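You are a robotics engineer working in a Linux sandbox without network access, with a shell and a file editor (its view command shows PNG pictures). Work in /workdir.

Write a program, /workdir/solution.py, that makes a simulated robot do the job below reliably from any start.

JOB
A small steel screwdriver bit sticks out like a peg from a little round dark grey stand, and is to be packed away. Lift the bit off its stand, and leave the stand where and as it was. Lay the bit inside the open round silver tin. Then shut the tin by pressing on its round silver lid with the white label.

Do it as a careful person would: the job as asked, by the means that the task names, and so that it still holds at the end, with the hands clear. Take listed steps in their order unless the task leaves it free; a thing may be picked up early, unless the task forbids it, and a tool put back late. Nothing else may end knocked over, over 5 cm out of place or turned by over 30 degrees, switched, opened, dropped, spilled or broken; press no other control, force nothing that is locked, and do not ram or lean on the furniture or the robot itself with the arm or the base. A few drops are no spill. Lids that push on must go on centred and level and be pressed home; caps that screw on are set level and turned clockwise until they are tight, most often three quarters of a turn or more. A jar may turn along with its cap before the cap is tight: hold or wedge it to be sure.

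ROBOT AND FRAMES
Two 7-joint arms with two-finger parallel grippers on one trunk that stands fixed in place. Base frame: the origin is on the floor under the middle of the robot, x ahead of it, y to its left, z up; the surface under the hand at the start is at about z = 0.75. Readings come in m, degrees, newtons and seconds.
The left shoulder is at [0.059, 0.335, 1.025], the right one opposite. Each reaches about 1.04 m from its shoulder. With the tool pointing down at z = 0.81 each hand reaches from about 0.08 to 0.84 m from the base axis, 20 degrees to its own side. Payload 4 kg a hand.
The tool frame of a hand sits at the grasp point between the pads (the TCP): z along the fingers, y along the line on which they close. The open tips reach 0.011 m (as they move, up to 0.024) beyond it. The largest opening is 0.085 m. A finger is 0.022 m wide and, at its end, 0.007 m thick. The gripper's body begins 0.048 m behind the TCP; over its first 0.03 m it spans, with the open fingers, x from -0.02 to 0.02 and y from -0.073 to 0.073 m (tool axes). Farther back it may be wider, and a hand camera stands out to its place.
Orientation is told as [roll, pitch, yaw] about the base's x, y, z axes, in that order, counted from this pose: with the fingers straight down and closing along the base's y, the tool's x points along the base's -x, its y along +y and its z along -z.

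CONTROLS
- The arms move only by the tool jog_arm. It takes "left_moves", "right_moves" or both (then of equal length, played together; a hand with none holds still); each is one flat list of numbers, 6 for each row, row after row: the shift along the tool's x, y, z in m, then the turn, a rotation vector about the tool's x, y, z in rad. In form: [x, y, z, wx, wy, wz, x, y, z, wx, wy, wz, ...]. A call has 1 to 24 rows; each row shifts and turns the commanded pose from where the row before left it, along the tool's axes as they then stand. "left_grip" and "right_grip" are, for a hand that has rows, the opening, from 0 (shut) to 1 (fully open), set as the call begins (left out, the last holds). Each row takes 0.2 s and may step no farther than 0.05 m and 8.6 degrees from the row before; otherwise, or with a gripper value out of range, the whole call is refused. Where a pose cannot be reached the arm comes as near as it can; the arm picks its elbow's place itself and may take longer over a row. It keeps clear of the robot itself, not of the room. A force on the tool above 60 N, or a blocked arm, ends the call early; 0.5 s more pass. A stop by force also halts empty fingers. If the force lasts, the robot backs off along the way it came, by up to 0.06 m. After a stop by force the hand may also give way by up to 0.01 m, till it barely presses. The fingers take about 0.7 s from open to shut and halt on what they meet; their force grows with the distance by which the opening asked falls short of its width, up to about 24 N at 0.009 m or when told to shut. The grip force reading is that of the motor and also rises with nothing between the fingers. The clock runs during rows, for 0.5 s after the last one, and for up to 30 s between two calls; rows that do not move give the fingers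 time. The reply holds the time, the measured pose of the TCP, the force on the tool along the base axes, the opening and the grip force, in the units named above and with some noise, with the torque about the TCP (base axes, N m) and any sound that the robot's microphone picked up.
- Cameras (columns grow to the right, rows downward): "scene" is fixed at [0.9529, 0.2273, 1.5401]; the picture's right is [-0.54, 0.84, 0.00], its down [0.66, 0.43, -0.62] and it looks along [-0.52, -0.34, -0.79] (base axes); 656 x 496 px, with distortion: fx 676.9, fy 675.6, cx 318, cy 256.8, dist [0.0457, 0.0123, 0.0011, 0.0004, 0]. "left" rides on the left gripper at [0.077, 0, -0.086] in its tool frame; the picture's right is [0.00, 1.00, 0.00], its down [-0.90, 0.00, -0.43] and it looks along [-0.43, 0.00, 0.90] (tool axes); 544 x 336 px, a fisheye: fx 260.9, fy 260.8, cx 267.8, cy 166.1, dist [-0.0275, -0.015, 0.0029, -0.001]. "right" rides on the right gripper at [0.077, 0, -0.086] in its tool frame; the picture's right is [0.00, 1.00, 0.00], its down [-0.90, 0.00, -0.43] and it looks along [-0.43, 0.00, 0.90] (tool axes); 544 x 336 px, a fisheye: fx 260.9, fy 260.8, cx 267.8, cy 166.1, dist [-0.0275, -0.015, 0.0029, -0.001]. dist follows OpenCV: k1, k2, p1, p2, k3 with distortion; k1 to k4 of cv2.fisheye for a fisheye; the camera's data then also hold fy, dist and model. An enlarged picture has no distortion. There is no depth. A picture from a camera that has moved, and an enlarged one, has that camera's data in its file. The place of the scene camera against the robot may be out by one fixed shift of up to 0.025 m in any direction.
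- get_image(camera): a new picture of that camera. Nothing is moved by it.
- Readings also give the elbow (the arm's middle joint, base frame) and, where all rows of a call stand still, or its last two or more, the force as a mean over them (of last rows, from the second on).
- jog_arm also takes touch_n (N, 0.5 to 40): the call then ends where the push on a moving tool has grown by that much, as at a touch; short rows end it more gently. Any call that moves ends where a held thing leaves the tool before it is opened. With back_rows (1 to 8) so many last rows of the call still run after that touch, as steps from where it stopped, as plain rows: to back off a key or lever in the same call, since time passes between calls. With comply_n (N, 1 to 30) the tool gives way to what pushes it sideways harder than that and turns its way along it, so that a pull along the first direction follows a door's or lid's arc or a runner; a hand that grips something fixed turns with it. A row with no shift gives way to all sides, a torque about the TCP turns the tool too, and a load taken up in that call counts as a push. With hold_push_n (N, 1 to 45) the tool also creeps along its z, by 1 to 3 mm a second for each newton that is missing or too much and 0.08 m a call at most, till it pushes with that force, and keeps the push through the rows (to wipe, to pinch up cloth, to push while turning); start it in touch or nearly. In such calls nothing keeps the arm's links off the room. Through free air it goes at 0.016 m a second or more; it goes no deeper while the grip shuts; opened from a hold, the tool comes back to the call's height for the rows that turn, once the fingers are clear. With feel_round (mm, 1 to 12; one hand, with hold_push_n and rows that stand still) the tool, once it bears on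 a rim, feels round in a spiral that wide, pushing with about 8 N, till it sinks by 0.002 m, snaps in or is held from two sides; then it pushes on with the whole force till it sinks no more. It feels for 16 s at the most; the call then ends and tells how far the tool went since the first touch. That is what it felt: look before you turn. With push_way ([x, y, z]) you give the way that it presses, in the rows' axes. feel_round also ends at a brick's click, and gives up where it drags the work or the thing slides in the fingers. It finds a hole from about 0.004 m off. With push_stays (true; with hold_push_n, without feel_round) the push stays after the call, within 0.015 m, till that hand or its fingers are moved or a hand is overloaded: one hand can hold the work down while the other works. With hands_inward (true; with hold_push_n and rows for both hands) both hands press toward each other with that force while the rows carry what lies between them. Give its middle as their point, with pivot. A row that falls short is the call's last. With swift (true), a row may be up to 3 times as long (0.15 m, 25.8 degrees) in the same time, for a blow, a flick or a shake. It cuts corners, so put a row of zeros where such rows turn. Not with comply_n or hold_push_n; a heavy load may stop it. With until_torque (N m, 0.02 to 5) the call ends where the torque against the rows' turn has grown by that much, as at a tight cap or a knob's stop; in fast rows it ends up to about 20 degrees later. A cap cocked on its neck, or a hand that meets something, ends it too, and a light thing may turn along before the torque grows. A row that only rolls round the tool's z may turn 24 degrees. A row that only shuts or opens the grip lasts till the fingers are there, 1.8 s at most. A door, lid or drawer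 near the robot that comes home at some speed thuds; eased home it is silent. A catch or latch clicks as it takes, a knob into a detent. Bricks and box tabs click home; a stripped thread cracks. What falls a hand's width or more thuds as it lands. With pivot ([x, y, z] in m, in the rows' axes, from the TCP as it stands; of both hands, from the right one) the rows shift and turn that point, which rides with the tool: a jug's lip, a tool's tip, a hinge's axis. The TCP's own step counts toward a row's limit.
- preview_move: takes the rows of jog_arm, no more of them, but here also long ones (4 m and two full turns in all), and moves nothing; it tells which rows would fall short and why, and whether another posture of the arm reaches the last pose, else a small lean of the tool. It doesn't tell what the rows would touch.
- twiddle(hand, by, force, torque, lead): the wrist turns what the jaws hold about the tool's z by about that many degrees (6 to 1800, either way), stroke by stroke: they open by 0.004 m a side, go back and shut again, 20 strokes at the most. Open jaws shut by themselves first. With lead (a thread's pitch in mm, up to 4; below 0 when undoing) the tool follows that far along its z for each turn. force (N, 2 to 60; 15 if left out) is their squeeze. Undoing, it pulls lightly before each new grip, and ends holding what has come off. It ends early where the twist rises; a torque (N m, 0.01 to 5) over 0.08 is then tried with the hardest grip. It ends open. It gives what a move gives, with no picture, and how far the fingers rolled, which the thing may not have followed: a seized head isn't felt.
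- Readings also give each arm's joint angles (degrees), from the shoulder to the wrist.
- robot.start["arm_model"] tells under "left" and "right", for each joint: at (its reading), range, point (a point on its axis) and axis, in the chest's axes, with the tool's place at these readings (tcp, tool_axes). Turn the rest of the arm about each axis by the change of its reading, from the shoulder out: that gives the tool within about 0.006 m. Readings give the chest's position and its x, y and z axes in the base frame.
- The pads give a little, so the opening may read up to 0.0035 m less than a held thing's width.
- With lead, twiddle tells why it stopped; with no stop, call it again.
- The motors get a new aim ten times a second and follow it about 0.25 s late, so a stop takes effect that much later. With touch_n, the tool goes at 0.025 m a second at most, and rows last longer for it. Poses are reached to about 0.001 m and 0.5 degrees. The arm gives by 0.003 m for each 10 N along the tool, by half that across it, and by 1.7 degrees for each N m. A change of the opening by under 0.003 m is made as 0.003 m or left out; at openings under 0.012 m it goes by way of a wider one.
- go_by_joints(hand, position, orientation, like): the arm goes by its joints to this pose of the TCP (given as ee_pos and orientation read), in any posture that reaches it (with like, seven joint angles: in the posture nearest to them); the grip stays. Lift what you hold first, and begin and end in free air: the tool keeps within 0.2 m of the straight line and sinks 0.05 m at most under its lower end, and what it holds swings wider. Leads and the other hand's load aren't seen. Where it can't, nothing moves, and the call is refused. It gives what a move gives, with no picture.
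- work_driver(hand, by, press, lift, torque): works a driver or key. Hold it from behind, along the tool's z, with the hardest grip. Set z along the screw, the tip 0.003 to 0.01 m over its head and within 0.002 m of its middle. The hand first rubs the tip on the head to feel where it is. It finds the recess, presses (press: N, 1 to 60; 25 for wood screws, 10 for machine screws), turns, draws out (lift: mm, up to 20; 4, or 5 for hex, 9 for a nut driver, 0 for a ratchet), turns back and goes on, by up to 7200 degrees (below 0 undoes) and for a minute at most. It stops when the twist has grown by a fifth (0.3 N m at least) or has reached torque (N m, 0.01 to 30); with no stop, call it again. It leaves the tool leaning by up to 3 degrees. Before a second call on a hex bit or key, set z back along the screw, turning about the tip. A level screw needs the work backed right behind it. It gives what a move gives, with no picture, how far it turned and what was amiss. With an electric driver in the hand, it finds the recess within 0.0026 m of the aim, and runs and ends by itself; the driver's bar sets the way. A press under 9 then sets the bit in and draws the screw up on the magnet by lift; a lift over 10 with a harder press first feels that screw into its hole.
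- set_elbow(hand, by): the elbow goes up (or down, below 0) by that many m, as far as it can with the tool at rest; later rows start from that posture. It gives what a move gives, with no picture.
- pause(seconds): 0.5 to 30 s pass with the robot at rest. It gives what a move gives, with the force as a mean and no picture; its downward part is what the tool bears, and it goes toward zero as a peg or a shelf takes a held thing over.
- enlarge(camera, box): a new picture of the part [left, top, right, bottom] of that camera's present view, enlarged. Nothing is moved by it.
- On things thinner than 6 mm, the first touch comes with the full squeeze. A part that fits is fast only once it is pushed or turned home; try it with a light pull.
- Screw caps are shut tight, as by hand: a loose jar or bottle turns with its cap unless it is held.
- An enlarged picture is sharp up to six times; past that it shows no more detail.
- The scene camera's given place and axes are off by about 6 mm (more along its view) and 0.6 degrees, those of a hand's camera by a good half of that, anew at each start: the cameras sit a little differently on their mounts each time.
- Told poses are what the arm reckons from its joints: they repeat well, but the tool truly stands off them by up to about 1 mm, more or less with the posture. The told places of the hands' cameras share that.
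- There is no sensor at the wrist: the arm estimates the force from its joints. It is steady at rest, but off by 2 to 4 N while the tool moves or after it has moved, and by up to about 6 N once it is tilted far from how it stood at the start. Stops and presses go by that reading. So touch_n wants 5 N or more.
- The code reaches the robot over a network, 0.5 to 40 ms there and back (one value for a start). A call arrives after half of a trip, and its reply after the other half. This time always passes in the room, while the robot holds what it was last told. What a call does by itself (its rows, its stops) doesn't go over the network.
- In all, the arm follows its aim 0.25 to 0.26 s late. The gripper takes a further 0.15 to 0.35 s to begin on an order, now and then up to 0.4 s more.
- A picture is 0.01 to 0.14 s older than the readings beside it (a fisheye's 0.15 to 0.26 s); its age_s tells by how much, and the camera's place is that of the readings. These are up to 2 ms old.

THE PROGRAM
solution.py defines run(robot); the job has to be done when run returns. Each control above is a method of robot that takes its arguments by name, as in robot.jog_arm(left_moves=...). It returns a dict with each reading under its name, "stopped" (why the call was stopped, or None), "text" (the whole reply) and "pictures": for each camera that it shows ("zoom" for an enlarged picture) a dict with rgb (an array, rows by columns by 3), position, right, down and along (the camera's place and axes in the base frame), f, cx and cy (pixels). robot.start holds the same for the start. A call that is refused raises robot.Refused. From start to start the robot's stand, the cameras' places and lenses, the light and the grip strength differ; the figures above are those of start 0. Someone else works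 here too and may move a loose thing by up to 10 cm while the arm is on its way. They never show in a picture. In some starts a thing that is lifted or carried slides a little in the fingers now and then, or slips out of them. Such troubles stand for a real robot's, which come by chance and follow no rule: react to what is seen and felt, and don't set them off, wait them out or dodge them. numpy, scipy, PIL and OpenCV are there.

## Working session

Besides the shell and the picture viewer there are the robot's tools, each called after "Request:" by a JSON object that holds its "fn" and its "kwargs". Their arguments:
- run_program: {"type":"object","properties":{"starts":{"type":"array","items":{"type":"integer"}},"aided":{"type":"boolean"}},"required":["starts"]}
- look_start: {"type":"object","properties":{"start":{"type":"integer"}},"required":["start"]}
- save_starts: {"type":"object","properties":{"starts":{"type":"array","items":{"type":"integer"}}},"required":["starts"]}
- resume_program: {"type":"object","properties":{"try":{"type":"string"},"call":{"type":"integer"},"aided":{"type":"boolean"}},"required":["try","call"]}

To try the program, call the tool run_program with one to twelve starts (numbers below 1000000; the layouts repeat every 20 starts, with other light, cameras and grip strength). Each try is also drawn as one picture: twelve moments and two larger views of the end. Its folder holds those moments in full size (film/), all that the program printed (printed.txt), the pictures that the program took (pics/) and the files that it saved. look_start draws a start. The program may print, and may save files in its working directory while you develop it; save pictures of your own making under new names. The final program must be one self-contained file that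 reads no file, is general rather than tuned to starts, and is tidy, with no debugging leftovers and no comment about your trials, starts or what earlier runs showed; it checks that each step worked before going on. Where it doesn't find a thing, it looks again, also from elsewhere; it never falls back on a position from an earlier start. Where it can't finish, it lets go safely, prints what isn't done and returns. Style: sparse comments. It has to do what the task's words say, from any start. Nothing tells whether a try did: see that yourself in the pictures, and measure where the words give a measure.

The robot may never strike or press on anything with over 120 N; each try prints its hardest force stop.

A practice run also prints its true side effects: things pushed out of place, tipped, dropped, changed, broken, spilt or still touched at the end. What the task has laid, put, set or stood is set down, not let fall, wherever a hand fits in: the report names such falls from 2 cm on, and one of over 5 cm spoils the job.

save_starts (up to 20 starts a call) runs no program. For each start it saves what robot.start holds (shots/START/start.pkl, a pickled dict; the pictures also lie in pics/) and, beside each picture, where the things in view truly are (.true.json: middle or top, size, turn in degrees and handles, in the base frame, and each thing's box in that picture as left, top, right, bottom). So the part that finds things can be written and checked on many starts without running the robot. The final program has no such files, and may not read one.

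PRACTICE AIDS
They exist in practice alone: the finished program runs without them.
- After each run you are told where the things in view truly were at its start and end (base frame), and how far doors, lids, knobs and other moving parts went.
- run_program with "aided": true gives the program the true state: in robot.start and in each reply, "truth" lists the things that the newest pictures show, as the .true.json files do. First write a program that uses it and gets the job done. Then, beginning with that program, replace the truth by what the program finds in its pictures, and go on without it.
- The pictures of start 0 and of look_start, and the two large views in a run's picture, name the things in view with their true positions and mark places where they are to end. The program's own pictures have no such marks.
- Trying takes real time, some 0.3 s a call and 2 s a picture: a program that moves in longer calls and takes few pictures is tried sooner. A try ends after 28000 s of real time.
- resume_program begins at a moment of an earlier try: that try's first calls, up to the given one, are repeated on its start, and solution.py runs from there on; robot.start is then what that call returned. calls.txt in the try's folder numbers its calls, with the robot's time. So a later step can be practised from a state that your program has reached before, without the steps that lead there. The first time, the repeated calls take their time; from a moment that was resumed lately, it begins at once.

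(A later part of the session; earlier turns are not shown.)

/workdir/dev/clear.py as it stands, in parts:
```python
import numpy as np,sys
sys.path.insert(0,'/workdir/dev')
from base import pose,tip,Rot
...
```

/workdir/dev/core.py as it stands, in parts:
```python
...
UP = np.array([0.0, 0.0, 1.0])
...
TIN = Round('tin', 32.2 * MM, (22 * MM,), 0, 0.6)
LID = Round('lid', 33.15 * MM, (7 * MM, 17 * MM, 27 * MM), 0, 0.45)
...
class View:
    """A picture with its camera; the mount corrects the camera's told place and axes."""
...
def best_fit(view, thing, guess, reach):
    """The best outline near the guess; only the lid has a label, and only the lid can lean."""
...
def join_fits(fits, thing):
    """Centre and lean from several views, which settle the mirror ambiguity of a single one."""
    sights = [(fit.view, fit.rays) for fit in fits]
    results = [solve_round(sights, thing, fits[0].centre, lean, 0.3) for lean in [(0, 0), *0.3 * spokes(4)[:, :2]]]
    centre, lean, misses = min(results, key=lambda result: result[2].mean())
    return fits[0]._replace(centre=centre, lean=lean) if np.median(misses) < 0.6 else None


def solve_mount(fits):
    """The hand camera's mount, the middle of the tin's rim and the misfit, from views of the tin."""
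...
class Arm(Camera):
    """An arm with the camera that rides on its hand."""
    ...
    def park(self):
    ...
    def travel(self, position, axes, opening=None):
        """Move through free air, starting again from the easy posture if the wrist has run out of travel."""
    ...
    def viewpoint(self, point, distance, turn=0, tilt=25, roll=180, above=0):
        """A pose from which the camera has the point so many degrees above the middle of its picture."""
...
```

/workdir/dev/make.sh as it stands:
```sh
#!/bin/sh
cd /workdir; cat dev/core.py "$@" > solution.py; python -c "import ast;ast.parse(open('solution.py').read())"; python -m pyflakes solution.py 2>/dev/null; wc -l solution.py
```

View /tmp/check121.png

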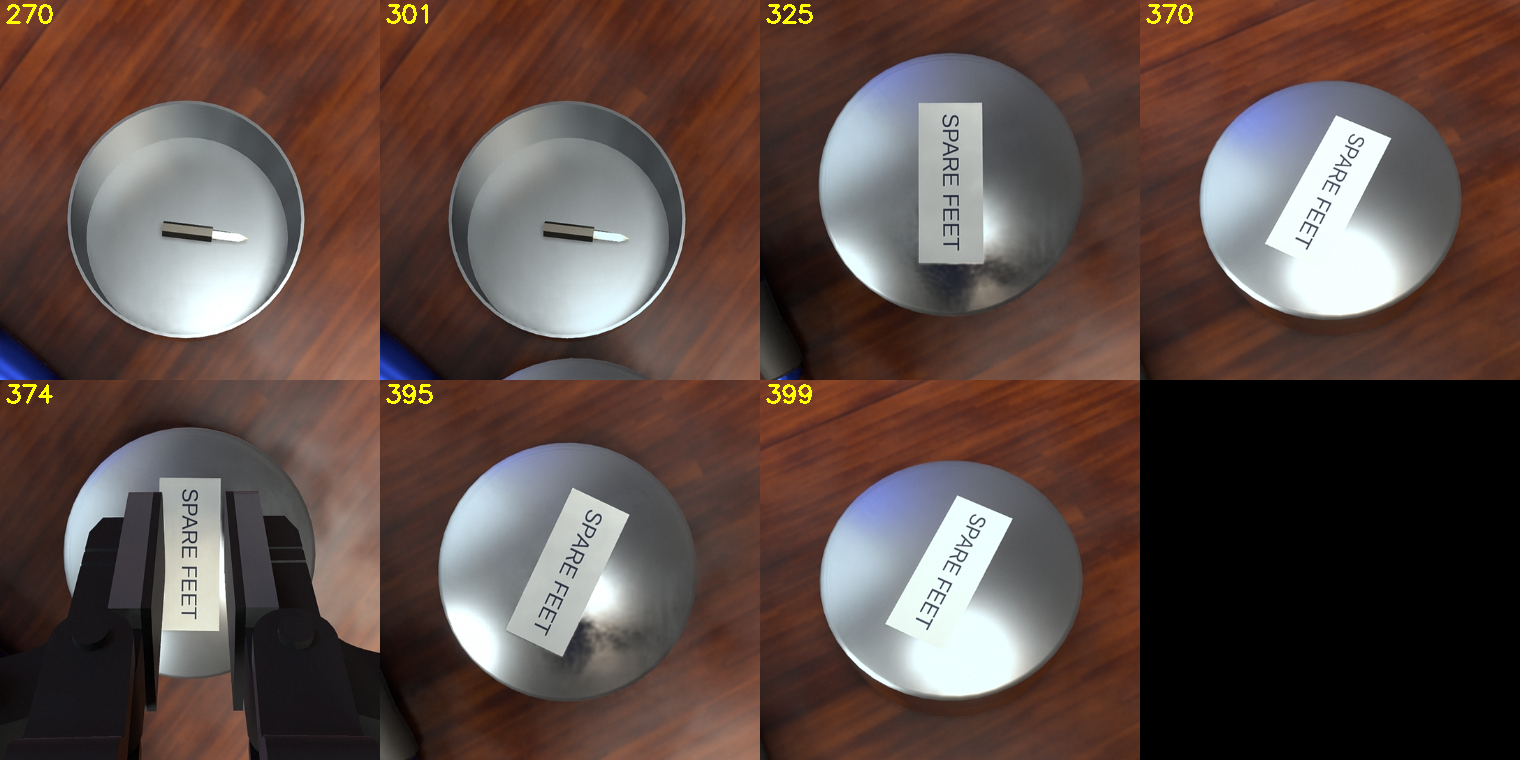

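Request:
{"fn": "run_program", "kwargs": {"starts": [412,1533,2754,3975,5196,6417,7638,8859,10001,23456,77777,500003]}}

```text
start 412: the program ran to its end; ended at 230 s after 276 calls; force stops 0; side effects: none; picture: runs/035_start412/film.png
truly, at the start (base frame, m): bit stand middle [0.875, -0.15, 0.758], turned -90.0 degrees; cross bit middle [0.875, -0.15, 0.771], turned -90.0 degrees; spares tin middle [0.68, 0.02, 0.761], turned -90.0 degrees; tin lid middle [0.64, 0.13, 0.754], turned -90.0 degrees; cross-head screwdriver middle [0.504, -0.5, 0.761], turned -90.0 degrees; precision screwdriver middle [0.69, 0.084, 0.757], turned 83.0 degrees; lens cap middle [0.833, 0.267, 0.822], turned -78.0 degrees; focus ring middle [0.842, 0.269, 0.822], turned to 20.0 degrees (shut 0.0, open 120.0); video lead plug middle [0.82, -0.32, 0.755], turned 0.0 degrees; tilt foot middle [0.876, 0.344, 0.857], turned -77.0 degrees
truly, at the end (base frame, m): bit stand middle [0.875, -0.15, 0.758], turned -90.0 degrees; cross bit middle [0.692, 0.019, 0.754], turned 100.0 degrees; spares tin middle [0.681, 0.019, 0.761], turned -90.0 degrees; cross-head screwdriver middle [0.504, -0.5, 0.761], turned -90.0 degrees; flat bit middle [0.625, 0.084, 0.755], turned 83.0 degrees; lens cap middle [0.833, 0.267, 0.822], turned -78.0 degrees; precision screwdriver middle [0.69, 0.084, 0.757], turned 83.0 degrees; focus ring middle [0.842, 0.269, 0.822], turned to 20.0 degrees (shut 0.0, open 120.0); video lead plug middle [0.82, -0.32, 0.755], turned 0.0 degrees; tin lid middle [0.681, 0.019, 0.77], turned -92.0 degrees
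truly, parts that move: focus ring turns from 0 (shut) to 120 (open) degrees: 20 at the start, 20 to 20 on the way, 20 at the end; outer pliers handle turns from 0 (shut) to 172 (open) degrees: -0 at the start, -0 to -0 on the way, -0 at the end; pliers jaw turns from 0 (shut) to 25 (open) degrees: 0 at the start, 0 to 0 on the way, 0 at the end; inner pliers handle turns from 0 (shut) to 172 (open) degrees: -0 at the start, -0 to -0 on the way, -0 at the end; first bracket arm slides from -46 (shut) to 24 (open) mm: -0 at the start, -0 to -0 on the way, -0 at the end; top desk pedestal drawer slides from 0 (shut) to 455 (open) mm: 0 at the start, 0 to 0 on the way, 0 at the end
The bit lies in the tin and the lid is pressed home.

start 1533: the program ran to its end; ended at 449 s after 506 calls; force stops 0; side effects: none; picture: runs/035_start1533/film.png
truly, at the start (base frame, m): bit stand middle [0.825, -0.1, 0.758], turned -90.0 degrees; cross bit middle [0.825, -0.1, 0.771], turned -90.0 degrees; spares tin middle [0.63, 0.07, 0.761], turned -90.0 degrees; tin lid middle [0.59, 0.18, 0.754], turned -90.0 degrees; precision screwdriver middle [0.64, 0.134, 0.757], turned 83.0 degrees; lens cap middle [0.783, 0.317, 0.822], turned -78.0 degrees; focus ring middle [0.792, 0.319, 0.822], turned to 20.0 degrees (shut 0.0, open 120.0); tilt foot middle [0.826, 0.394, 0.857], turned -77.0 degrees; cross-head screwdriver middle [0.454, -0.45, 0.761], turned -90.0 degrees
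truly, at the end (base frame, m): bit stand middle [0.826, -0.099, 0.758], turned -90.0 degrees; cross bit middle [0.632, 0.058, 0.754], turned -54.0 degrees; spares tin middle [0.63, 0.07, 0.761], turned -89.0 degrees; cross-head screwdriver middle [0.454, -0.45, 0.761], turned -90.0 degrees; flat bit middle [0.575, 0.134, 0.755], turned 83.0 degrees; precision screwdriver middle [0.64, 0.134, 0.757], turned 83.0 degrees; lens cap middle [0.783, 0.317, 0.822], turned -78.0 degrees; focus ring middle [0.792, 0.319, 0.822], turned to 20.0 degrees (shut 0.0, open 120.0); tin lid middle [0.63, 0.07, 0.77], turned -83.0 degrees; tilt foot middle [0.826, 0.394, 0.857], turned -77.0 degrees; video lead plug middle [0.77, -0.27, 0.755], turned 0.0 degrees
truly, parts that move: focus ring turns from 0 (shut) to 120 (open) degrees: 20 at the start, 20 to 20 on the way, 20 at the end; outer pliers handle turns from 0 (shut) to 172 (open) degrees: -0 at the start, -0 to -0 on the way, -0 at the end; inner pliers handle turns from 0 (shut) to 172 (open) degrees: -0 at the start, -0 to -0 on the way, -0 at the end; pliers jaw turns from 0 (shut) to 25 (open) degrees: 0 at the start, 0 to 0 on the way, 0 at the end
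The bit slipped out of the fingers; looking for it.
The bit slipped out of the fingers; looking for it.
The bit slipped out of the fingers; looking for it.
The bit slipped out of the fingers; looking for it.
The bit slipped out of the fingers; looking for it.
The bit lies in the tin and the lid is pressed home.

start 2754: the program ran to its end; ended at 238 s after 280 calls; force stops 0; side effects: none; picture: runs/035_start2754/film.png
truly, at the start (base frame, m): bit stand middle [0.875, -0.15, 0.758], turned -90.0 degrees; spares tin middle [0.68, 0.02, 0.761], turned -90.0 degrees; tin lid middle [0.64, 0.13, 0.754], turned -90.0 degrees; precision screwdriver middle [0.69, 0.084, 0.757], turned 83.0 degrees; lens cap middle [0.833, 0.267, 0.822], turned -78.0 degrees; focus ring middle [0.842, 0.269, 0.822], turned to 20.0 degrees (shut 0.0, open 120.0); cross-head screwdriver middle [0.504, -0.5, 0.761], turned -90.0 degrees; tilt foot middle [0.876, 0.344, 0.857], turned -77.0 degrees
truly, at the end (base frame, m): bit stand middle [0.875, -0.15, 0.758], turned -90.0 degrees; cross bit middle [0.689, 0.021, 0.754], turned 98.0 degrees; spares tin middle [0.681, 0.02, 0.761], turned -90.0 degrees; cross-head screwdriver middle [0.504, -0.5, 0.761], turned -90.0 degrees; flat bit middle [0.625, 0.084, 0.755], turned 83.0 degrees; lens cap middle [0.833, 0.267, 0.822], turned -78.0 degrees; precision screwdriver middle [0.69, 0.084, 0.757], turned 83.0 degrees; focus ring middle [0.842, 0.269, 0.822], turned to 20.0 degrees (shut 0.0, open 120.0); video lead plug middle [0.82, -0.32, 0.755], turned 0.0 degrees; tin lid middle [0.681, 0.02, 0.77], turned -68.0 degrees
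truly, parts that move: focus ring turns from 0 (shut) to 120 (open) degrees: 20 at the start, 20 to 20 on the way, 20 at the end; outer pliers handle turns from 0 (shut) to 172 (open) degrees: -0 at the start, -0 to -0 on the way, -0 at the end; inner pliers handle turns from 0 (shut) to 172 (open) degrees: -0 at the start, -0 to -0 on the way, -0 at the end; first bracket arm slides from -46 (shut) to 24 (open) mm: -0 at the start, -0 to -0 on the way, -0 at the end; fourth bracket arm slides from -48 (shut) to 22 (open) mm: -0 at the start, -0 to -0 on the way, -0 at the end; pliers jaw turns from 0 (shut) to 25 (open) degrees: 0 at the start, 0 to 0 on the way, 0 at the end
The bit lies in the tin and the lid is pressed home.

start 3975: the program ran to its end; ended at 364 s after 410 calls; force stops 0; side effects: none; picture: runs/035_start3975/film.png
truly, at the start (base frame, m): bit stand middle [0.825, -0.1, 0.758], turned -90.0 degrees; cross bit middle [0.825, -0.1, 0.771], turned -90.0 degrees; spares tin middle [0.63, 0.07, 0.761], turned -90.0 degrees; tin lid middle [0.59, 0.18, 0.754], turned -90.0 degrees; flat bit middle [0.575, 0.134, 0.755], turned 83.0 degrees; precision screwdriver middle [0.64, 0.134, 0.757], turned 83.0 degrees; cross-head screwdriver middle [0.454, -0.45, 0.761], turned -90.0 degrees
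truly, at the end (base frame, m): bit stand middle [0.824, -0.101, 0.758], turned -90.0 degrees; cross bit middle [0.624, 0.076, 0.754], turned 129.0 degrees; spares tin middle [0.63, 0.069, 0.761], turned -90.0 degrees; cross-head screwdriver middle [0.454, -0.45, 0.761], turned -90.0 degrees; flat bit middle [0.575, 0.134, 0.755], turned 83.0 degrees; precision screwdriver middle [0.64, 0.134, 0.757], turned 83.0 degrees; lens cap middle [0.783, 0.317, 0.822], turned -78.0 degrees; focus ring middle [0.792, 0.319, 0.822], turned to 20.0 degrees (shut 0.0, open 120.0); tin lid middle [0.63, 0.069, 0.77], turned -84.0 degrees; video lead plug middle [0.77, -0.271, 0.755], turned 0.0 degrees
truly, parts that move: focus ring turns from 0 (shut) to 120 (open) degrees: 20 at the start, 20 to 20 on the way, 20 at the end; outer pliers handle turns from 0 (shut) to 172 (open) degrees: -0 at the start, -0 to -0 on the way, -0 at the end; inner pliers handle turns from 0 (shut) to 172 (open) degrees: -0 at the start, -0 to -0 on the way, -0 at the end; pliers jaw turns from 0 (shut) to 25 (open) degrees: 0 at the start, 0 to 0 on the way, 0 at the end
The bit slipped out of the fingers; looking for it.
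The bit slipped out of the fingers; looking for it.
The bit slipped out of the fingers; looking for it.
The bit lies in the tin and the lid is pressed home.

start 5196: the program ran to its end; ended at 231 s after 277 calls; force stops 0; side effects: none; picture: runs/035_start5196/film.png
truly, at the start (base frame, m): bit stand middle [0.875, -0.15, 0.758], turned -90.0 degrees; cross bit middle [0.875, -0.15, 0.771], turned -90.0 degrees; spares tin middle [0.68, 0.02, 0.761], turned -90.0 degrees; tin lid middle [0.64, 0.13, 0.754], turned -90.0 degrees; precision screwdriver middle [0.69, 0.084, 0.757], turned 83.0 degrees; cross-head screwdriver middle [0.504, -0.5, 0.761], turned -90.0 degrees; lens cap middle [0.833, 0.267, 0.822], turned -78.0 degrees; focus ring middle [0.842, 0.269, 0.822], turned to 20.0 degrees (shut 0.0, open 120.0); video lead plug middle [0.82, -0.321, 0.755], turned 0.0 degrees; tilt foot middle [0.876, 0.344, 0.857], turned -78.0 degrees
truly, at the end (base frame, m): bit stand middle [0.875, -0.15, 0.758], turned -90.0 degrees; cross bit middle [0.687, 0.021, 0.754], turned 97.0 degrees; spares tin middle [0.679, 0.021, 0.761], turned -90.0 degrees; cross-head screwdriver middle [0.504, -0.5, 0.761], turned -90.0 degrees; flat bit middle [0.625, 0.084, 0.755], turned 83.0 degrees; lens cap middle [0.833, 0.267, 0.822], turned -78.0 degrees; precision screwdriver middle [0.69, 0.084, 0.757], turned 83.0 degrees; focus ring middle [0.842, 0.269, 0.822], turned to 20.0 degrees (shut 0.0, open 120.0); video lead plug middle [0.82, -0.321, 0.755], turned 0.0 degrees; tin lid middle [0.679, 0.021, 0.77], turned -78.0 degrees
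truly, parts that move: focus ring turns from 0 (shut) to 120 (open) degrees: 20 at the start, 20 to 20 on the way, 20 at the end; outer pliers handle turns from 0 (shut) to 172 (open) degrees: -0 at the start, -0 to -0 on the way, -0 at the end; pliers jaw turns from 0 (shut) to 25 (open) degrees: 0 at the start, 0 to 0 on the way, 0 at the end; inner pliers handle turns from 0 (shut) to 172 (open) degrees: -0 at the start, -0 to -0 on the way, -0 at the end
The bit lies in the tin and the lid is pressed home.

start 6417: the program ran to its end; ended at 249 s after 311 calls; force stops 0; side effects: none; picture: runs/035_start6417/film.png
truly, at the start (base frame, m): bit stand middle [0.825, -0.1, 0.758], turned -90.0 degrees; spares tin middle [0.63, 0.07, 0.761], turned -90.0 degrees; tin lid middle [0.59, 0.18, 0.754], turned -90.0 degrees; precision screwdriver middle [0.64, 0.134, 0.757], turned 83.0 degrees; lens cap middle [0.783, 0.317, 0.822], turned -78.0 degrees; focus ring middle [0.792, 0.319, 0.822], turned to 20.0 degrees (shut 0.0, open 120.0); video lead plug middle [0.77, -0.271, 0.755], turned 0.0 degrees; tilt foot middle [0.826, 0.394, 0.857], turned -78.0 degrees; cross-head screwdriver middle [0.454, -0.45, 0.761], turned -90.0 degrees; rubber foot middle [0.88, 0.305, 0.868], turned -78.0 degrees
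truly, at the end (base frame, m): bit stand middle [0.826, -0.1, 0.758], turned -90.0 degrees; cross bit middle [0.637, 0.071, 0.754], turned 105.0 degrees; spares tin middle [0.63, 0.07, 0.761], turned -88.0 degrees; cross-head screwdriver middle [0.454, -0.45, 0.761], turned -90.0 degrees; flat bit middle [0.575, 0.131, 0.755], turned 85.0 degrees; precision screwdriver middle [0.64, 0.133, 0.757], turned 85.0 degrees; lens cap middle [0.783, 0.317, 0.822], turned -78.0 degrees; focus ring middle [0.792, 0.319, 0.822], turned to 20.0 degrees (shut 0.0, open 120.0); tin lid middle [0.63, 0.07, 0.77], turned -179.0 degrees; tilt foot middle [0.826, 0.394, 0.857], turned -78.0 degrees; video lead plug middle [0.77, -0.271, 0.755], turned 0.0 degrees
truly, parts that move: focus ring turns from 0 (shut) to 120 (open) degrees: 20 at the start, 20 to 20 on the way, 20 at the end; outer pliers handle turns from 0 (shut) to 172 (open) degrees: -0 at the start, -0 to -0 on the way, -0 at the end; inner pliers handle turns from 0 (shut) to 172 (open) degrees: -0 at the start, -0 to -0 on the way, -0 at the end; pliers jaw turns from 0 (shut) to 25 (open) degrees: 0 at the start, 0 to 0 on the way, 0 at the end
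The bit lies in the tin and the lid is pressed home.

start 7638: the program ran to its end; ended at 237 s after 290 calls; force stops 0; side effects: none; picture: runs/035_start7638/film.png
truly, at the start (base frame, m): bit stand middle [0.825, -0.1, 0.758], turned -90.0 degrees; cross bit middle [0.825, -0.1, 0.771], turned -90.0 degrees; spares tin middle [0.63, 0.07, 0.761], turned -90.0 degrees; cross-head screwdriver middle [0.454, -0.45, 0.761], turned -90.0 degrees; tin lid middle [0.59, 0.18, 0.754], turned -90.0 degrees; flat bit middle [0.575, 0.134, 0.755], turned 83.0 degrees; precision screwdriver middle [0.64, 0.134, 0.757], turned 83.0 degrees; lens cap middle [0.783, 0.317, 0.822], turned -78.0 degrees; focus ring middle [0.792, 0.319, 0.822], turned to 20.0 degrees (shut 0.0, open 120.0); tilt foot middle [0.826, 0.394, 0.857], turned -78.0 degrees
truly, at the end (base frame, m): bit stand middle [0.824, -0.1, 0.758], turned -90.0 degrees; cross bit middle [0.639, 0.07, 0.754], turned 104.0 degrees; spares tin middle [0.631, 0.07, 0.761], turned -90.0 degrees; cross-head screwdriver middle [0.454, -0.45, 0.761], turned -90.0 degrees; flat bit middle [0.575, 0.134, 0.755], turned 83.0 degrees; precision screwdriver middle [0.64, 0.134, 0.757], turned 83.0 degrees; lens cap middle [0.783, 0.317, 0.822], turned -78.0 degrees; focus ring middle [0.792, 0.319, 0.822], turned to 20.0 degrees (shut 0.0, open 120.0); tin lid middle [0.631, 0.07, 0.77], turned -83.0 degrees; video lead plug middle [0.77, -0.271, 0.755], turned 0.0 degrees
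truly, parts that move: focus ring turns from 0 (shut) to 120 (open) degrees: 20 at the start, 20 to 20 on the way, 20 at the end; outer pliers handle turns from 0 (shut) to 172 (open) degrees: -0 at the start, -0 to -0 on the way, -0 at the end; inner pliers handle turns from 0 (shut) to 172 (open) degrees: -0 at the start, -0 to -0 on the way, -0 at the end; pliers jaw turns from 0 (shut) to 25 (open) degrees: 0 at the start, 0 to 0 on the way, 0 at the end
The bit lies in the tin and the lid is pressed home.

start 8859: the program ran to its end; ended at 237 s after 280 calls; force stops 0; side effects: none; picture: runs/035_start8859/film.png
truly, at the start (base frame, m): bit stand middle [0.825, -0.1, 0.758], turned -90.0 degrees; cross bit middle [0.825, -0.1, 0.771], turned -90.0 degrees; spares tin middle [0.63, 0.07, 0.761], turned -90.0 degrees; tin lid middle [0.59, 0.18, 0.754], turned -90.0 degrees; precision screwdriver middle [0.64, 0.134, 0.757], turned 83.0 degrees; lens cap middle [0.783, 0.317, 0.822], turned -78.0 degrees; video lead plug middle [0.77, -0.271, 0.755], turned 0.0 degrees; focus ring middle [0.792, 0.319, 0.822], turned to 20.0 degrees (shut 0.0, open 120.0); cross-head screwdriver middle [0.454, -0.45, 0.761], turned -90.0 degrees; tilt foot middle [0.826, 0.394, 0.857], turned -78.0 degrees
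truly, at the end (base frame, m): bit stand middle [0.827, -0.1, 0.758], turned -90.0 degrees; cross bit middle [0.638, 0.073, 0.754], turned 107.0 degrees; spares tin middle [0.63, 0.071, 0.761], turned -88.0 degrees; cross-head screwdriver middle [0.454, -0.45, 0.761], turned -90.0 degrees; flat bit middle [0.575, 0.134, 0.755], turned 83.0 degrees; precision screwdriver middle [0.64, 0.134, 0.757], turned 83.0 degrees; lens cap middle [0.783, 0.317, 0.822], turned -78.0 degrees; focus ring middle [0.792, 0.319, 0.822], turned to 20.0 degrees (shut 0.0, open 120.0); tin lid middle [0.63, 0.071, 0.77], turned -80.0 degrees; video lead plug middle [0.77, -0.271, 0.755], turned 0.0 degrees
truly, parts that move: focus ring turns from 0 (shut) to 120 (open) degrees: 20 at the start, 20 to 20 on the way, 20 at the end; outer pliers handle turns from 0 (shut) to 172 (open) degrees: -0 at the start, -0 to -0 on the way, -0 at the end; pliers jaw turns from 0 (shut) to 25 (open) degrees: 0 at the start, 0 to 0 on the way, 0 at the end; inner pliers handle turns from 0 (shut) to 172 (open) degrees: -0 at the start, -0 to -0 on the way, -0 at the end; first bracket arm slides from -46 (shut) to 24 (open) mm: -0 at the start, -0 to -0 on the way, -0 at the end
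The bit lies in the tin and the lid is pressed home.

start 10001: the program ran to its end; ended at 288 s after 323 calls; force stops 0; side effects: none; picture: runs/035_start10001/film.png
truly, at the start (base frame, m): bit stand middle [0.875, -0.15, 0.758], turned -90.0 degrees; cross bit middle [0.875, -0.15, 0.771], turned -90.0 degrees; spares tin middle [0.68, 0.02, 0.761], turned -90.0 degrees; tin lid middle [0.64, 0.13, 0.754], turned -90.0 degrees; flat bit middle [0.625, 0.084, 0.755], turned 83.0 degrees; precision screwdriver middle [0.69, 0.084, 0.757], turned 83.0 degrees
truly, at the end (base frame, m): bit stand middle [0.875, -0.15, 0.758], turned -90.0 degrees; spares tin middle [0.683, 0.019, 0.761], turned -90.0 degrees; cross-head screwdriver middle [0.504, -0.5, 0.761], turned -90.0 degrees; flat bit middle [0.625, 0.084, 0.755], turned 83.0 degrees; lens cap middle [0.833, 0.267, 0.822], turned -78.0 degrees; precision screwdriver middle [0.69, 0.084, 0.757], turned 83.0 degrees; focus ring middle [0.842, 0.269, 0.822], turned to 20.0 degrees (shut 0.0, open 120.0); video lead plug middle [0.82, -0.32, 0.755], turned 0.0 degrees
truly, parts that move: focus ring turns from 0 (shut) to 120 (open) degrees: 20 at the start, 20 to 20 on the way, 20 at the end; outer pliers handle turns from 0 (shut) to 172 (open) degrees: -0 at the start, -0 to -0 on the way, -0 at the end; inner pliers handle turns from 0 (shut) to 172 (open) degrees: -0 at the start, -0 to -0 on the way, -0 at the end; pliers jaw turns from 0 (shut) to 25 (open) degrees: 0 at the start, 0 to 0 on the way, 0 at the end
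The bit lies in the tin and the lid is pressed home.

start 23456: the program ran to its end; ended at 236 s after 282 calls; force stops 0; side effects: none; picture: runs/035_start23456/film.png
truly, at the start (base frame, m): bit stand middle [0.875, -0.15, 0.758], turned -90.0 degrees; cross bit middle [0.875, -0.15, 0.771], turned -90.0 degrees; spares tin middle [0.68, 0.02, 0.761], turned -90.0 degrees; tin lid middle [0.64, 0.13, 0.754], turned -90.0 degrees; flat bit middle [0.625, 0.084, 0.755], turned 83.0 degrees; precision screwdriver middle [0.69, 0.084, 0.757], turned 83.0 degrees; cross-head screwdriver middle [0.504, -0.5, 0.761], turned -90.0 degrees; lens cap middle [0.833, 0.267, 0.822], turned -78.0 degrees; focus ring middle [0.842, 0.269, 0.822], turned to 20.0 degrees (shut 0.0, open 120.0); video lead plug middle [0.82, -0.321, 0.755], turned 0.0 degrees; tilt foot middle [0.876, 0.344, 0.857], turned -78.0 degrees
truly, at the end (base frame, m): bit stand middle [0.875, -0.151, 0.758], turned -90.0 degrees; cross bit middle [0.684, 0.02, 0.754], turned 100.0 degrees; spares tin middle [0.68, 0.02, 0.761], turned -89.0 degrees; cross-head screwdriver middle [0.504, -0.5, 0.761], turned -90.0 degrees; flat bit middle [0.625, 0.084, 0.755], turned 83.0 degrees; lens cap middle [0.833, 0.267, 0.822], turned -78.0 degrees; precision screwdriver middle [0.69, 0.084, 0.757], turned 83.0 degrees; focus ring middle [0.842, 0.269, 0.822], turned to 20.0 degrees (shut 0.0, open 120.0); video lead plug middle [0.82, -0.321, 0.755], turned 0.0 degrees; tin lid middle [0.68, 0.02, 0.77], turned -87.0 degrees
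truly, parts that move: focus ring turns from 0 (shut) to 120 (open) degrees: 20 at the start, 20 to 20 on the way, 20 at the end; outer pliers handle turns from 0 (shut) to 172 (open) degrees: -0 at the start, -0 to -0 on the way, -0 at the end; inner pliers handle turns from 0 (shut) to 172 (open) degrees: -0 at the start, -0 to -0 on the way, -0 at the end; first bracket arm slides from -46 (shut) to 24 (open) mm: -0 at the start, -0 to -0 on the way, -0 at the end; pliers jaw turns from 0 (shut) to 25 (open) degrees: 0 at the start, 0 to 0 on the way, 0 at the end
The bit lies in the tin and the lid is pressed home.

start 77777: the program ran to its end; ended at 243 s after 284 calls; force stops 0; side effects: none; picture: runs/035_start77777/film.png
truly, at the start (base frame, m): bit stand middle [0.825, -0.1, 0.758], turned -90.0 degrees; cross bit middle [0.825, -0.1, 0.771], turned -90.0 degrees; spares tin middle [0.63, 0.07, 0.761], turned -90.0 degrees; tin lid middle [0.59, 0.18, 0.754], turned -90.0 degrees; lens cap middle [0.783, 0.317, 0.822], turned -78.0 degrees; focus ring middle [0.792, 0.319, 0.822], turned to 20.0 degrees (shut 0.0, open 120.0); tilt foot middle [0.826, 0.394, 0.857], turned -77.0 degrees; precision screwdriver middle [0.64, 0.134, 0.757], turned 83.0 degrees; cross-head screwdriver middle [0.454, -0.45, 0.761], turned -90.0 degrees; video lead plug middle [0.77, -0.27, 0.755], turned 0.0 degrees; projector middle [0.917, 0.43, 0.81], turned -78.0 degrees
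truly, at the end (base frame, m): bit stand middle [0.826, -0.1, 0.758], turned -89.0 degrees; cross bit middle [0.636, 0.072, 0.754], turned 100.0 degrees; spares tin middle [0.629, 0.069, 0.761], turned -91.0 degrees; cross-head screwdriver middle [0.454, -0.45, 0.761], turned -90.0 degrees; flat bit middle [0.575, 0.134, 0.755], turned 83.0 degrees; precision screwdriver middle [0.64, 0.134, 0.757], turned 83.0 degrees; lens cap middle [0.783, 0.317, 0.822], turned -78.0 degrees; focus ring middle [0.792, 0.319, 0.822], turned to 20.0 degrees (shut 0.0, open 120.0); tin lid middle [0.629, 0.069, 0.77], turned 152.0 degrees; video lead plug middle [0.77, -0.27, 0.755], turned 0.0 degrees; tilt foot middle [0.826, 0.394, 0.857], turned -77.0 degrees
truly, parts that move: focus ring turns from 0 (shut) to 120 (open) degrees: 20 at the start, 20 to 20 on the way, 20 at the end; outer pliers handle turns from 0 (shut) to 172 (open) degrees: -0 at the start, -0 to -0 on the way, -0 at the end; pliers jaw turns from 0 (shut) to 25 (open) degrees: 0 at the start, 0 to 0 on the way, 0 at the end; inner pliers handle turns from 0 (shut) to 172 (open) degrees: -0 at the start, -0 to -0 on the way, -0 at the end
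The bit lies in the tin and the lid is pressed home.

start 500003: the program ran to its end; ended at 233 s after 282 calls; force stops 0; side effects: none; picture: runs/035_start500003/film.png
truly, at the start (base frame, m): bit stand middle [0.775, -0.15, 0.758], turned -90.0 degrees; cross bit middle [0.775, -0.15, 0.771], turned -90.0 degrees; spares tin middle [0.58, 0.02, 0.761], turned -90.0 degrees; cross-head screwdriver middle [0.404, -0.5, 0.761], turned -90.0 degrees; tin lid middle [0.54, 0.13, 0.754], turned -90.0 degrees; precision screwdriver middle [0.59, 0.084, 0.757], turned 83.0 degrees; lens cap middle [0.733, 0.267, 0.822], turned -78.0 degrees; focus ring middle [0.742, 0.269, 0.822], turned to 20.0 degrees (shut 0.0, open 120.0)
truly, at the end (base frame, m): bit stand middle [0.775, -0.15, 0.758], turned -90.0 degrees; cross bit middle [0.592, 0.019, 0.754], turned 104.0 degrees; spares tin middle [0.581, 0.019, 0.761], turned -90.0 degrees; cross-head screwdriver middle [0.404, -0.5, 0.761], turned -90.0 degrees; lens cap middle [0.733, 0.267, 0.822], turned -78.0 degrees; focus ring middle [0.742, 0.269, 0.822], turned to 20.0 degrees (shut 0.0, open 120.0); flat bit middle [0.525, 0.084, 0.755], turned 83.0 degrees; video lead plug middle [0.72, -0.321, 0.755], turned 0.0 degrees; precision screwdriver middle [0.59, 0.084, 0.757], turned 83.0 degrees; tin lid middle [0.581, 0.019, 0.77], turned -87.0 degrees; video lead middle [0.806, -0.445, 0.753]
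truly, parts that move: focus ring turns from 0 (shut) to 120 (open) degrees: 20 at the start, 20 to 20 on the way, 20 at the end; outer pliers handle turns from 0 (shut) to 172 (open) degrees: -0 at the start, -0 to -0 on the way, -0 at the end; inner pliers handle turns from 0 (shut) to 172 (open) degrees: -0 at the start, -0 to -0 on the way, -0 at the end; pliers jaw turns from 0 (shut) to 25 (open) degrees: 0 at the start, 0 to 0 on the way, 0 at the end
The bit lies in the tin and the lid is pressed home.
```

```bash
cd /workdir && tail -1 runs/035_start10001/calls.txt; tail -1 runs/034_start121/calls.txt; cat > dev/t_inspect.py <<'E'

def run(robot):
    arm=Arm(robot,'left')
    tin=np.array([0.682,0.018,0.772])
    for tilt in (25,55):
        arm.travel(*arm.viewpoint(tin,0.16,0,tilt))
        robot.pause(seconds=0.5)
        r=robot.get_image(camera='left')
        tr=r['truth'];tr=tr['things'] if isinstance(tr,dict) else tr
        for t in tr:
            if t['name'] in('tin lid','spares tin','cross bit','bit stand'): print(tilt,{k:v for k,v in t.items() if k in('name','centre','tilt','yaw')})
    arm.park()
E
dev/make.sh dev/t_inspect.py
```

```text
323 287.7 s go_by_joints
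371 323.0 s go_by_joints
1114 solution.py
```

Request:
{"fn": "resume_program", "kwargs": {"try": "035_start10001", "call": 323, "aided": true}}

```text
start 10001: the program ran to its end; ended at 304 s after 15 calls; force stops 0; side effects: none; picture: runs/036_start10001/film.png
truly, at the start (base frame, m): bit stand middle [0.875, -0.15, 0.758], turned -90.0 degrees; cross bit middle [0.875, -0.15, 0.771], turned -90.0 degrees; spares tin middle [0.68, 0.02, 0.761], turned -90.0 degrees; tin lid middle [0.64, 0.13, 0.754], turned -90.0 degrees; flat bit middle [0.625, 0.084, 0.755], turned 83.0 degrees; precision screwdriver middle [0.69, 0.084, 0.757], turned 83.0 degrees
truly, at the end (base frame, m): bit stand middle [0.875, -0.15, 0.758], turned -90.0 degrees; spares tin middle [0.683, 0.019, 0.761], turned -90.0 degrees; cross-head screwdriver middle [0.504, -0.5, 0.761], turned -90.0 degrees; flat bit middle [0.625, 0.084, 0.755], turned 83.0 degrees; lens cap middle [0.833, 0.267, 0.822], turned -78.0 degrees; precision screwdriver middle [0.69, 0.084, 0.757], turned 83.0 degrees; focus ring middle [0.842, 0.269, 0.822], turned to 20.0 degrees (shut 0.0, open 120.0); video lead plug middle [0.82, -0.32, 0.755], turned 0.0 degrees
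truly, parts that move: focus ring turns from 0 (shut) to 120 (open) degrees: 20 at the start, 20 to 20 on the way, 20 at the end; outer pliers handle turns from 0 (shut) to 172 (open) degrees: -0 at the start, -0 to -0 on the way, -0 at the end; inner pliers handle turns from 0 (shut) to 172 (open) degrees: -0 at the start, -0 to -0 on the way, -0 at the end
25 {'name': 'bit stand', 'centre': [0.875, -0.15, 0.758], 'yaw': -90.0, 'tilt': 0}
25 {'name': 'cross bit', 'centre': [0.692, 0.019, 0.754], 'yaw': 98.0, 'tilt': 90}
25 {'name': 'spares tin', 'centre': [0.683, 0.019, 0.761], 'yaw': -90.0, 'tilt': 0}
25 {'name': 'tin lid', 'centre': [0.683, 0.019, 0.77], 'yaw': -141.0, 'tilt': 0}
55 {'name': 'bit stand', 'centre': [0.875, -0.15, 0.758], 'yaw': -90.0, 'tilt': 0}
55 {'name': 'cross bit', 'centre': [0.692, 0.019, 0.754], 'yaw': 98.0, 'tilt': 90}
55 {'name': 'spares tin', 'centre': [0.683, 0.019, 0.761], 'yaw': -90.0, 'tilt': 0}
55 {'name': 'tin lid', 'centre': [0.683, 0.019, 0.77], 'yaw': -141.0, 'tilt': 0}
```

Request:
{"fn": "resume_program", "kwargs": {"try": "034_start121", "call": 371, "aided": true}}

```text
start 121: the program ran to its end; ended at 340 s after 15 calls; force stops 0; side effects: none; picture: runs/037_start121/film.png
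truly, at the start (base frame, m): bit stand middle [0.875, -0.15, 0.758], turned -90.0 degrees; cross bit middle [0.875, -0.15, 0.771], turned -90.0 degrees; spares tin middle [0.68, 0.02, 0.761], turned -90.0 degrees; tin lid middle [0.64, 0.13, 0.754], turned -90.0 degrees; precision screwdriver middle [0.69, 0.084, 0.757], turned 83.0 degrees; cross-head screwdriver middle [0.504, -0.5, 0.761], turned -90.0 degrees; lens cap middle [0.833, 0.267, 0.822], turned -78.0 degrees; focus ring middle [0.842, 0.269, 0.822], turned to 20.0 degrees (shut 0.0, open 120.0); tilt foot middle [0.876, 0.344, 0.857], turned -78.0 degrees; video lead plug middle [0.82, -0.321, 0.755], turned 0.0 degrees
truly, at the end (base frame, m): bit stand middle [0.874, -0.15, 0.758], turned -90.0 degrees; spares tin middle [0.68, 0.016, 0.761], turned -91.0 degrees; cross-head screwdriver middle [0.504, -0.5, 0.761], turned -90.0 degrees; flat bit middle [0.625, 0.084, 0.755], turned 83.0 degrees; lens cap middle [0.833, 0.267, 0.822], turned -78.0 degrees; precision screwdriver middle [0.69, 0.084, 0.757], turned 83.0 degrees; focus ring middle [0.842, 0.269, 0.822], turned to 20.0 degrees (shut 0.0, open 120.0); video lead plug middle [0.82, -0.321, 0.755], turned 0.0 degrees; tilt foot middle [0.876, 0.344, 0.857], turned -78.0 degrees; tin lid middle [0.68, 0.016, 0.771], turned 128.0 degrees
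truly, parts that move: focus ring turns from 0 (shut) to 120 (open) degrees: 20 at the start, 20 to 20 on the way, 20 at the end; outer pliers handle turns from 0 (shut) to 172 (open) degrees: -0 at the start, -0 to -0 on the way, -0 at the end; inner pliers handle turns from 0 (shut) to 172 (open) degrees: -0 at the start, -0 to -0 on the way, -0 at the end; first bracket arm slides from -46 (shut) to 24 (open) mm: -0 at the start, -0 to -0 on the way, -0 at the end
25 {'name': 'bit stand', 'centre': [0.874, -0.15, 0.758], 'yaw': -90.0, 'tilt': 0}
25 {'name': 'cross bit', 'centre': [0.673, 0.015, 0.754], 'yaw': 118.0, 'tilt': 90}
25 {'name': 'spares tin', 'centre': [0.68, 0.016, 0.761], 'yaw': -91.0, 'tilt': 0}
25 {'name': 'tin lid', 'centre': [0.68, 0.016, 0.771], 'yaw': 128.0, 'tilt': 0}
55 {'name': 'bit stand', 'centre': [0.874, -0.15, 0.758], 'yaw': -90.0, 'tilt': 0}
55 {'name': 'cross bit', 'centre': [0.673, 0.015, 0.754], 'yaw': 118.0, 'tilt': 90}
55 {'name': 'spares tin', 'centre': [0.68, 0.016, 0.761], 'yaw': -91.0, 'tilt': 0}
55 {'name': 'tin lid', 'centre': [0.68, 0.016, 0.771], 'yaw': 128.0, 'tilt': 0}
```

```bash
cd /workdir && dev/make.sh && md5sum solution.py runs/035_start412/solution.py && cat runs/034_start121/pics/399_zoom.json | head -c 900; echo; ls runs/034_start121/pics | grep png | tr '\n' ' '; echo; sed -n '325,371p' runs/034_start121/calls.txt | grep -v preview | tr '\n' ';'; echo; ls runs/037_start121 runs/037_start121/pics; head -c 600 runs/037_start121/calls.txt
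```

```text
1102 solution.py
c91a5c226c4658ab2091d1562e532d7e  solution.py
c91a5c226c4658ab2091d1562e532d7e  runs/035_start412/solution.py
{"position": [0.6148, 0.0488, 0.9385], "right": [-0.4536, -0.8912, 0.0038], "down": [-0.812, 0.4115, -0.414], "along": [0.3675, -0.1908, -0.9103], "f": 1039.1, "cx": 284.1, "cy": 268.0, "age_s": 0.193}
000_left.png 000_right.png 000_scene.png 001_scene.png 003_left.png 005_right.png 012_scene.png 013_zoom.png 014_zoom.png 015_zoom.png 016_zoom.png 017_zoom.png 018_zoom.png 019_zoom.png 020_zoom.png 021_zoom.png 022_zoom.png 023_zoom.png 024_zoom.png 028_right.png 029_zoom.png 034_scene.png 035_zoom.png 036_zoom.png 037_zoom.png 038_zoom.png 042_left.png 043_zoom.png 044_scene.png 045_zoom.png 046_zoom.png 047_zoom.png 048_zoom.png 052_left.png 053_zoom.png 058_zoom.png 062_zoom.png 067_zoom.png 071_zoom.png 076_zoom.png 080_zoom.png 089_zoom.png 094_zoom.png 098_zoom.png 103_zoom.png 107_zoom.png 112_zoom.png 116_zoom.png 121_zoom.png 125_zoom.png 130_right.png 134_zoom.png 143_zoom.png 148_zoom.png 183_zoom.png 187_zoom.png 198_zoom.png 202_zoom.png 206_zoom.png 211_zoom.png 215_zoom.png 225_right.png 238_zoom.png 254_zoom.png 266_zoom.png 270_zoom.png 277_zoom.png 281_zoom.png 285_left.png 292_zoom.png 301_zoom.png 306_zoom.png 325_zoom.png 329_zoom.png 333_left.png 339_zoom.png 349_zoom.png 353_zoom.png 366_zoom.png 370_zoom.png 374_zoom.png 395_zoom.png 399_zoom.png 
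326 285.6 s jog_arm;327 289.2 s jog_arm;328 290.9 s jog_arm;330 292.8 s jog_arm;332 294.9 s jog_arm;333 295.9 s pause;334 295.9 s enlarge;336 298.3 s jog_arm;337 299.3 s pause;338 299.3 s enlarge;340 301.1 s jog_arm;341 302.1 s pause;342 302.1 s enlarge;344 303.5 s jog_arm;346 304.6 s jog_arm;348 305.8 s jog_arm;350 306.9 s jog_arm;352 308.0 s jog_arm;354 309.1 s jog_arm;356 310.8 s jog_arm;358 311.5 s jog_arm;360 312.9 s jog_arm;361 313.9 s pause;362 313.9 s enlarge;364 315.5 s jog_arm;365 316.5 s pause;366 316.5 s enlarge;368 317.3 s jog_arm;370 318.6 s jog_arm;371 323.0 s go_by_joints;
runs/037_start121:
calls.txt
film
film.png
pics
printed.txt
solution.py

runs/037_start121/pics:
409_left.json
409_left.png
413_left.json
413_left.png
417_left.json
417_left.png
1 0.0 s get_image
2 1.1 s pause
3 1.1 s get_image
4 2.1 s pause
5 2.1 s get_image
6 3.4 s jog_arm
7 11.8 s go_by_joints
8 13.1 s jog_arm
9 21.1 s go_by_joints
10 21.1 s get_image
11 21.2 s enlarge
12 21.2 s enlarge
13 21.3 s enlarge
14 21.3 s enlarge
15 21.4 s enlarge
16 21.5 s enlarge
17 21.5 s enlarge
18 21.6 s enlarge
19 21.6 s enlarge
20 21.6 s enlarge
21 21.7 s enlarge
22 21.8 s enlarge
23 21.8 s preview_move
24 24.7 s jog_arm
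25 25.7 s pause
26 25.7 s get_image
27 25.8 s enlarge
28 25.8 s preview_move
29 27.2 s jog_arm
30 30.1 s go_by_joints
31 30.1 s get_image
32 30.4 s enlarge
33 30.5 
```

```bash
cd /workdir && cat > dev/m_lid.py <<'E'
import sys,json,glob,numpy as np,cv2
sys.path.insert(0,'/workdir/dev')
from core import *
np.set_printoptions(precision=4,suppress=True)
def load(f,mount):
    p=json.load(open(f[:-4]+'.json'));p['rgb']=cv2.imread(f)[...,::-1].copy();return View(p,mount)
def analyse(run,tin):
    fs=sorted(glob.glob(run+'/pics/*_zoom.png'))
    num=lambda f:int(f.split('/')[-1][:3])
    tin=np.array([*tin,0.772])
    # the left camera's calibration views: the six zooms after its last wide view of the tin search
    lefts=[num(f) for f in sorted(glob.glob(run+'/pics/*_left.png')) if num(f)<100]
    cal=[f for f in fs if num(f)>lefts[-1]+1][:6]
    fits=[best_fit(load(f,np.zeros(6)),TIN,tin,0.02) for f in cal];fits=[f for f in fits if f]
    mount,rim,err=solve_mount(fits)
    out=[]
    for a,b in [fs[-5:-3],fs[-2:]]:
        ff=[best_fit(load(f,mount),LID,tin+0.002*UP,0.012) for f in (a,b)]
        lid=join_fits(ff,LID) if all(ff) else None
        out.append('%d/%d: '%(num(a),num(b))+('top-rim %.2f mm lean %.1f'%((lid.centre[2]-rim[2])*1e3,np.degrees(norm(lid.lean))) if lid else 'none'))
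    print(run,len(fits),'err %.2f'%(err*1e3),'| before',out[0],'| after',out[1])
B=(0.68,0.02)
for r in ['034_start121','035_start10001','034_start184','034_start247','034_start310','035_start412','035_start2754','035_start5196','035_start23456']:
    try: analyse('runs/'+r,B)
    except Exception as e: print(r,'failed',repr(e))
E
python dev/m_lid.py
```

```text
runs/034_start121 6 err 0.13 | before 366/370: top-rim 2.25 mm lean 0.4 | after 395/399: top-rim 1.10 mm lean 0.4
runs/035_start10001 6 err 0.10 | before 321/325: top-rim 1.96 mm lean 0.3 | after 346/350: top-rim 1.01 mm lean 0.4
runs/034_start184 6 err 0.09 | before 320/324: top-rim 2.24 mm lean 1.2 | after 345/349: top-rim 1.31 mm lean 1.1
runs/034_start247 6 err 0.09 | before 270/275: top-rim 2.41 mm lean 0.9 | after 296/300: top-rim 1.47 mm lean 0.7
runs/034_start310 6 err 0.10 | before 277/282: top-rim 2.15 mm lean 0.7 | after 307/311: top-rim 1.44 mm lean 0.6
runs/035_start412 6 err 0.14 | before 270/274: top-rim 2.30 mm lean 0.6 | after 295/300: top-rim 1.01 mm lean 0.6
runs/035_start2754 6 err 0.09 | before 270/274: top-rim 2.43 mm lean 0.2 | after 299/304: top-rim 0.78 mm lean 0.7
runs/035_start5196 6 err 0.14 | before 269/273: top-rim 2.30 mm lean 0.7 | after 296/301: top-rim 0.63 mm lean 0.8
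runs/035_start23456 6 err 0.12 | before 273/277: top-rim 1.81 mm lean 0.9 | after 302/307: top-rim 0.75 mm lean 1.1
```

```bash
cd /workdir && for d in runs/034_* runs/035_*; do n=$(ls $d/pics/*_left.png | sed 's/.*\///' | cut -c1-3 | awk '$1+0>170' | wc -l); echo "$(basename $d) late_left_views=$n slips=$(grep -c 'slipped' $d/printed.txt) slid=$(grep -c 'slid off' $d/printed.txt) same=$(cmp -s $d/solution.py solution.py && echo y)"; done; grep -c -E "truth|open\(|pickle" solution.py; tail -14 solution.py
```

```text
034_start100 late_left_views=1 slips=0 slid=0 same=y
034_start121 late_left_views=2 slips=1 slid=0 same=y
034_start142 late_left_views=1 slips=1 slid=0 same=y
034_start163 late_left_views=1 slips=0 slid=1 same=y
034_start184 late_left_views=1 slips=1 slid=0 same=y
034_start205 late_left_views=1 slips=0 slid=0 same=y
034_start226 late_left_views=1 slips=0 slid=0 same=y
034_start247 late_left_views=1 slips=0 slid=0 same=y
034_start268 late_left_views=1 slips=0 slid=0 same=y
034_start289 late_left_views=1 slips=0 slid=0 same=y
034_start310 late_left_views=1 slips=0 slid=0 same=y
034_start331 late_left_views=1 slips=0 slid=0 same=y
035_start10001 late_left_views=2 slips=0 slid=0 same=y
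035_start1533 late_left_views=1 slips=5 slid=0 same=y
035_start23456 late_left_views=1 slips=0 slid=0 same=y
035_start2754 late_left_views=1 slips=0 slid=0 same=y
035_start3975 late_left_views=1 slips=3 slid=0 same=y
035_start412 late_left_views=1 slips=0 slid=0 same=y
035_start500003 late_left_views=1 slips=0 slid=0 same=y
035_start5196 late_left_views=1 slips=0 slid=0 same=y
035_start6417 late_left_views=1 slips=0 slid=0 same=y
035_start7638 late_left_views=1 slips=0 slid=0 same=y
035_start77777 late_left_views=1 slips=0 slid=0 same=y
035_start8859 late_left_views=1 slips=0 slid=0 same=y
0


def run(robot):
    job = Job(robot)
    try:
        job.run()
        print('The bit lies in the tin and the lid is pressed home.')
    except (Unfinished, robot.Refused) as trouble:
        print(f'Not done: {" and ".join(job.undone) or "the hands are not parked"} ({trouble}).')
        for arm in (job.right, job.left):
            try:
                arm.let_go()
            except (Unfinished, robot.Refused) as trouble:
                print(f'The {arm.name} hand is not clear ({trouble}).')
```

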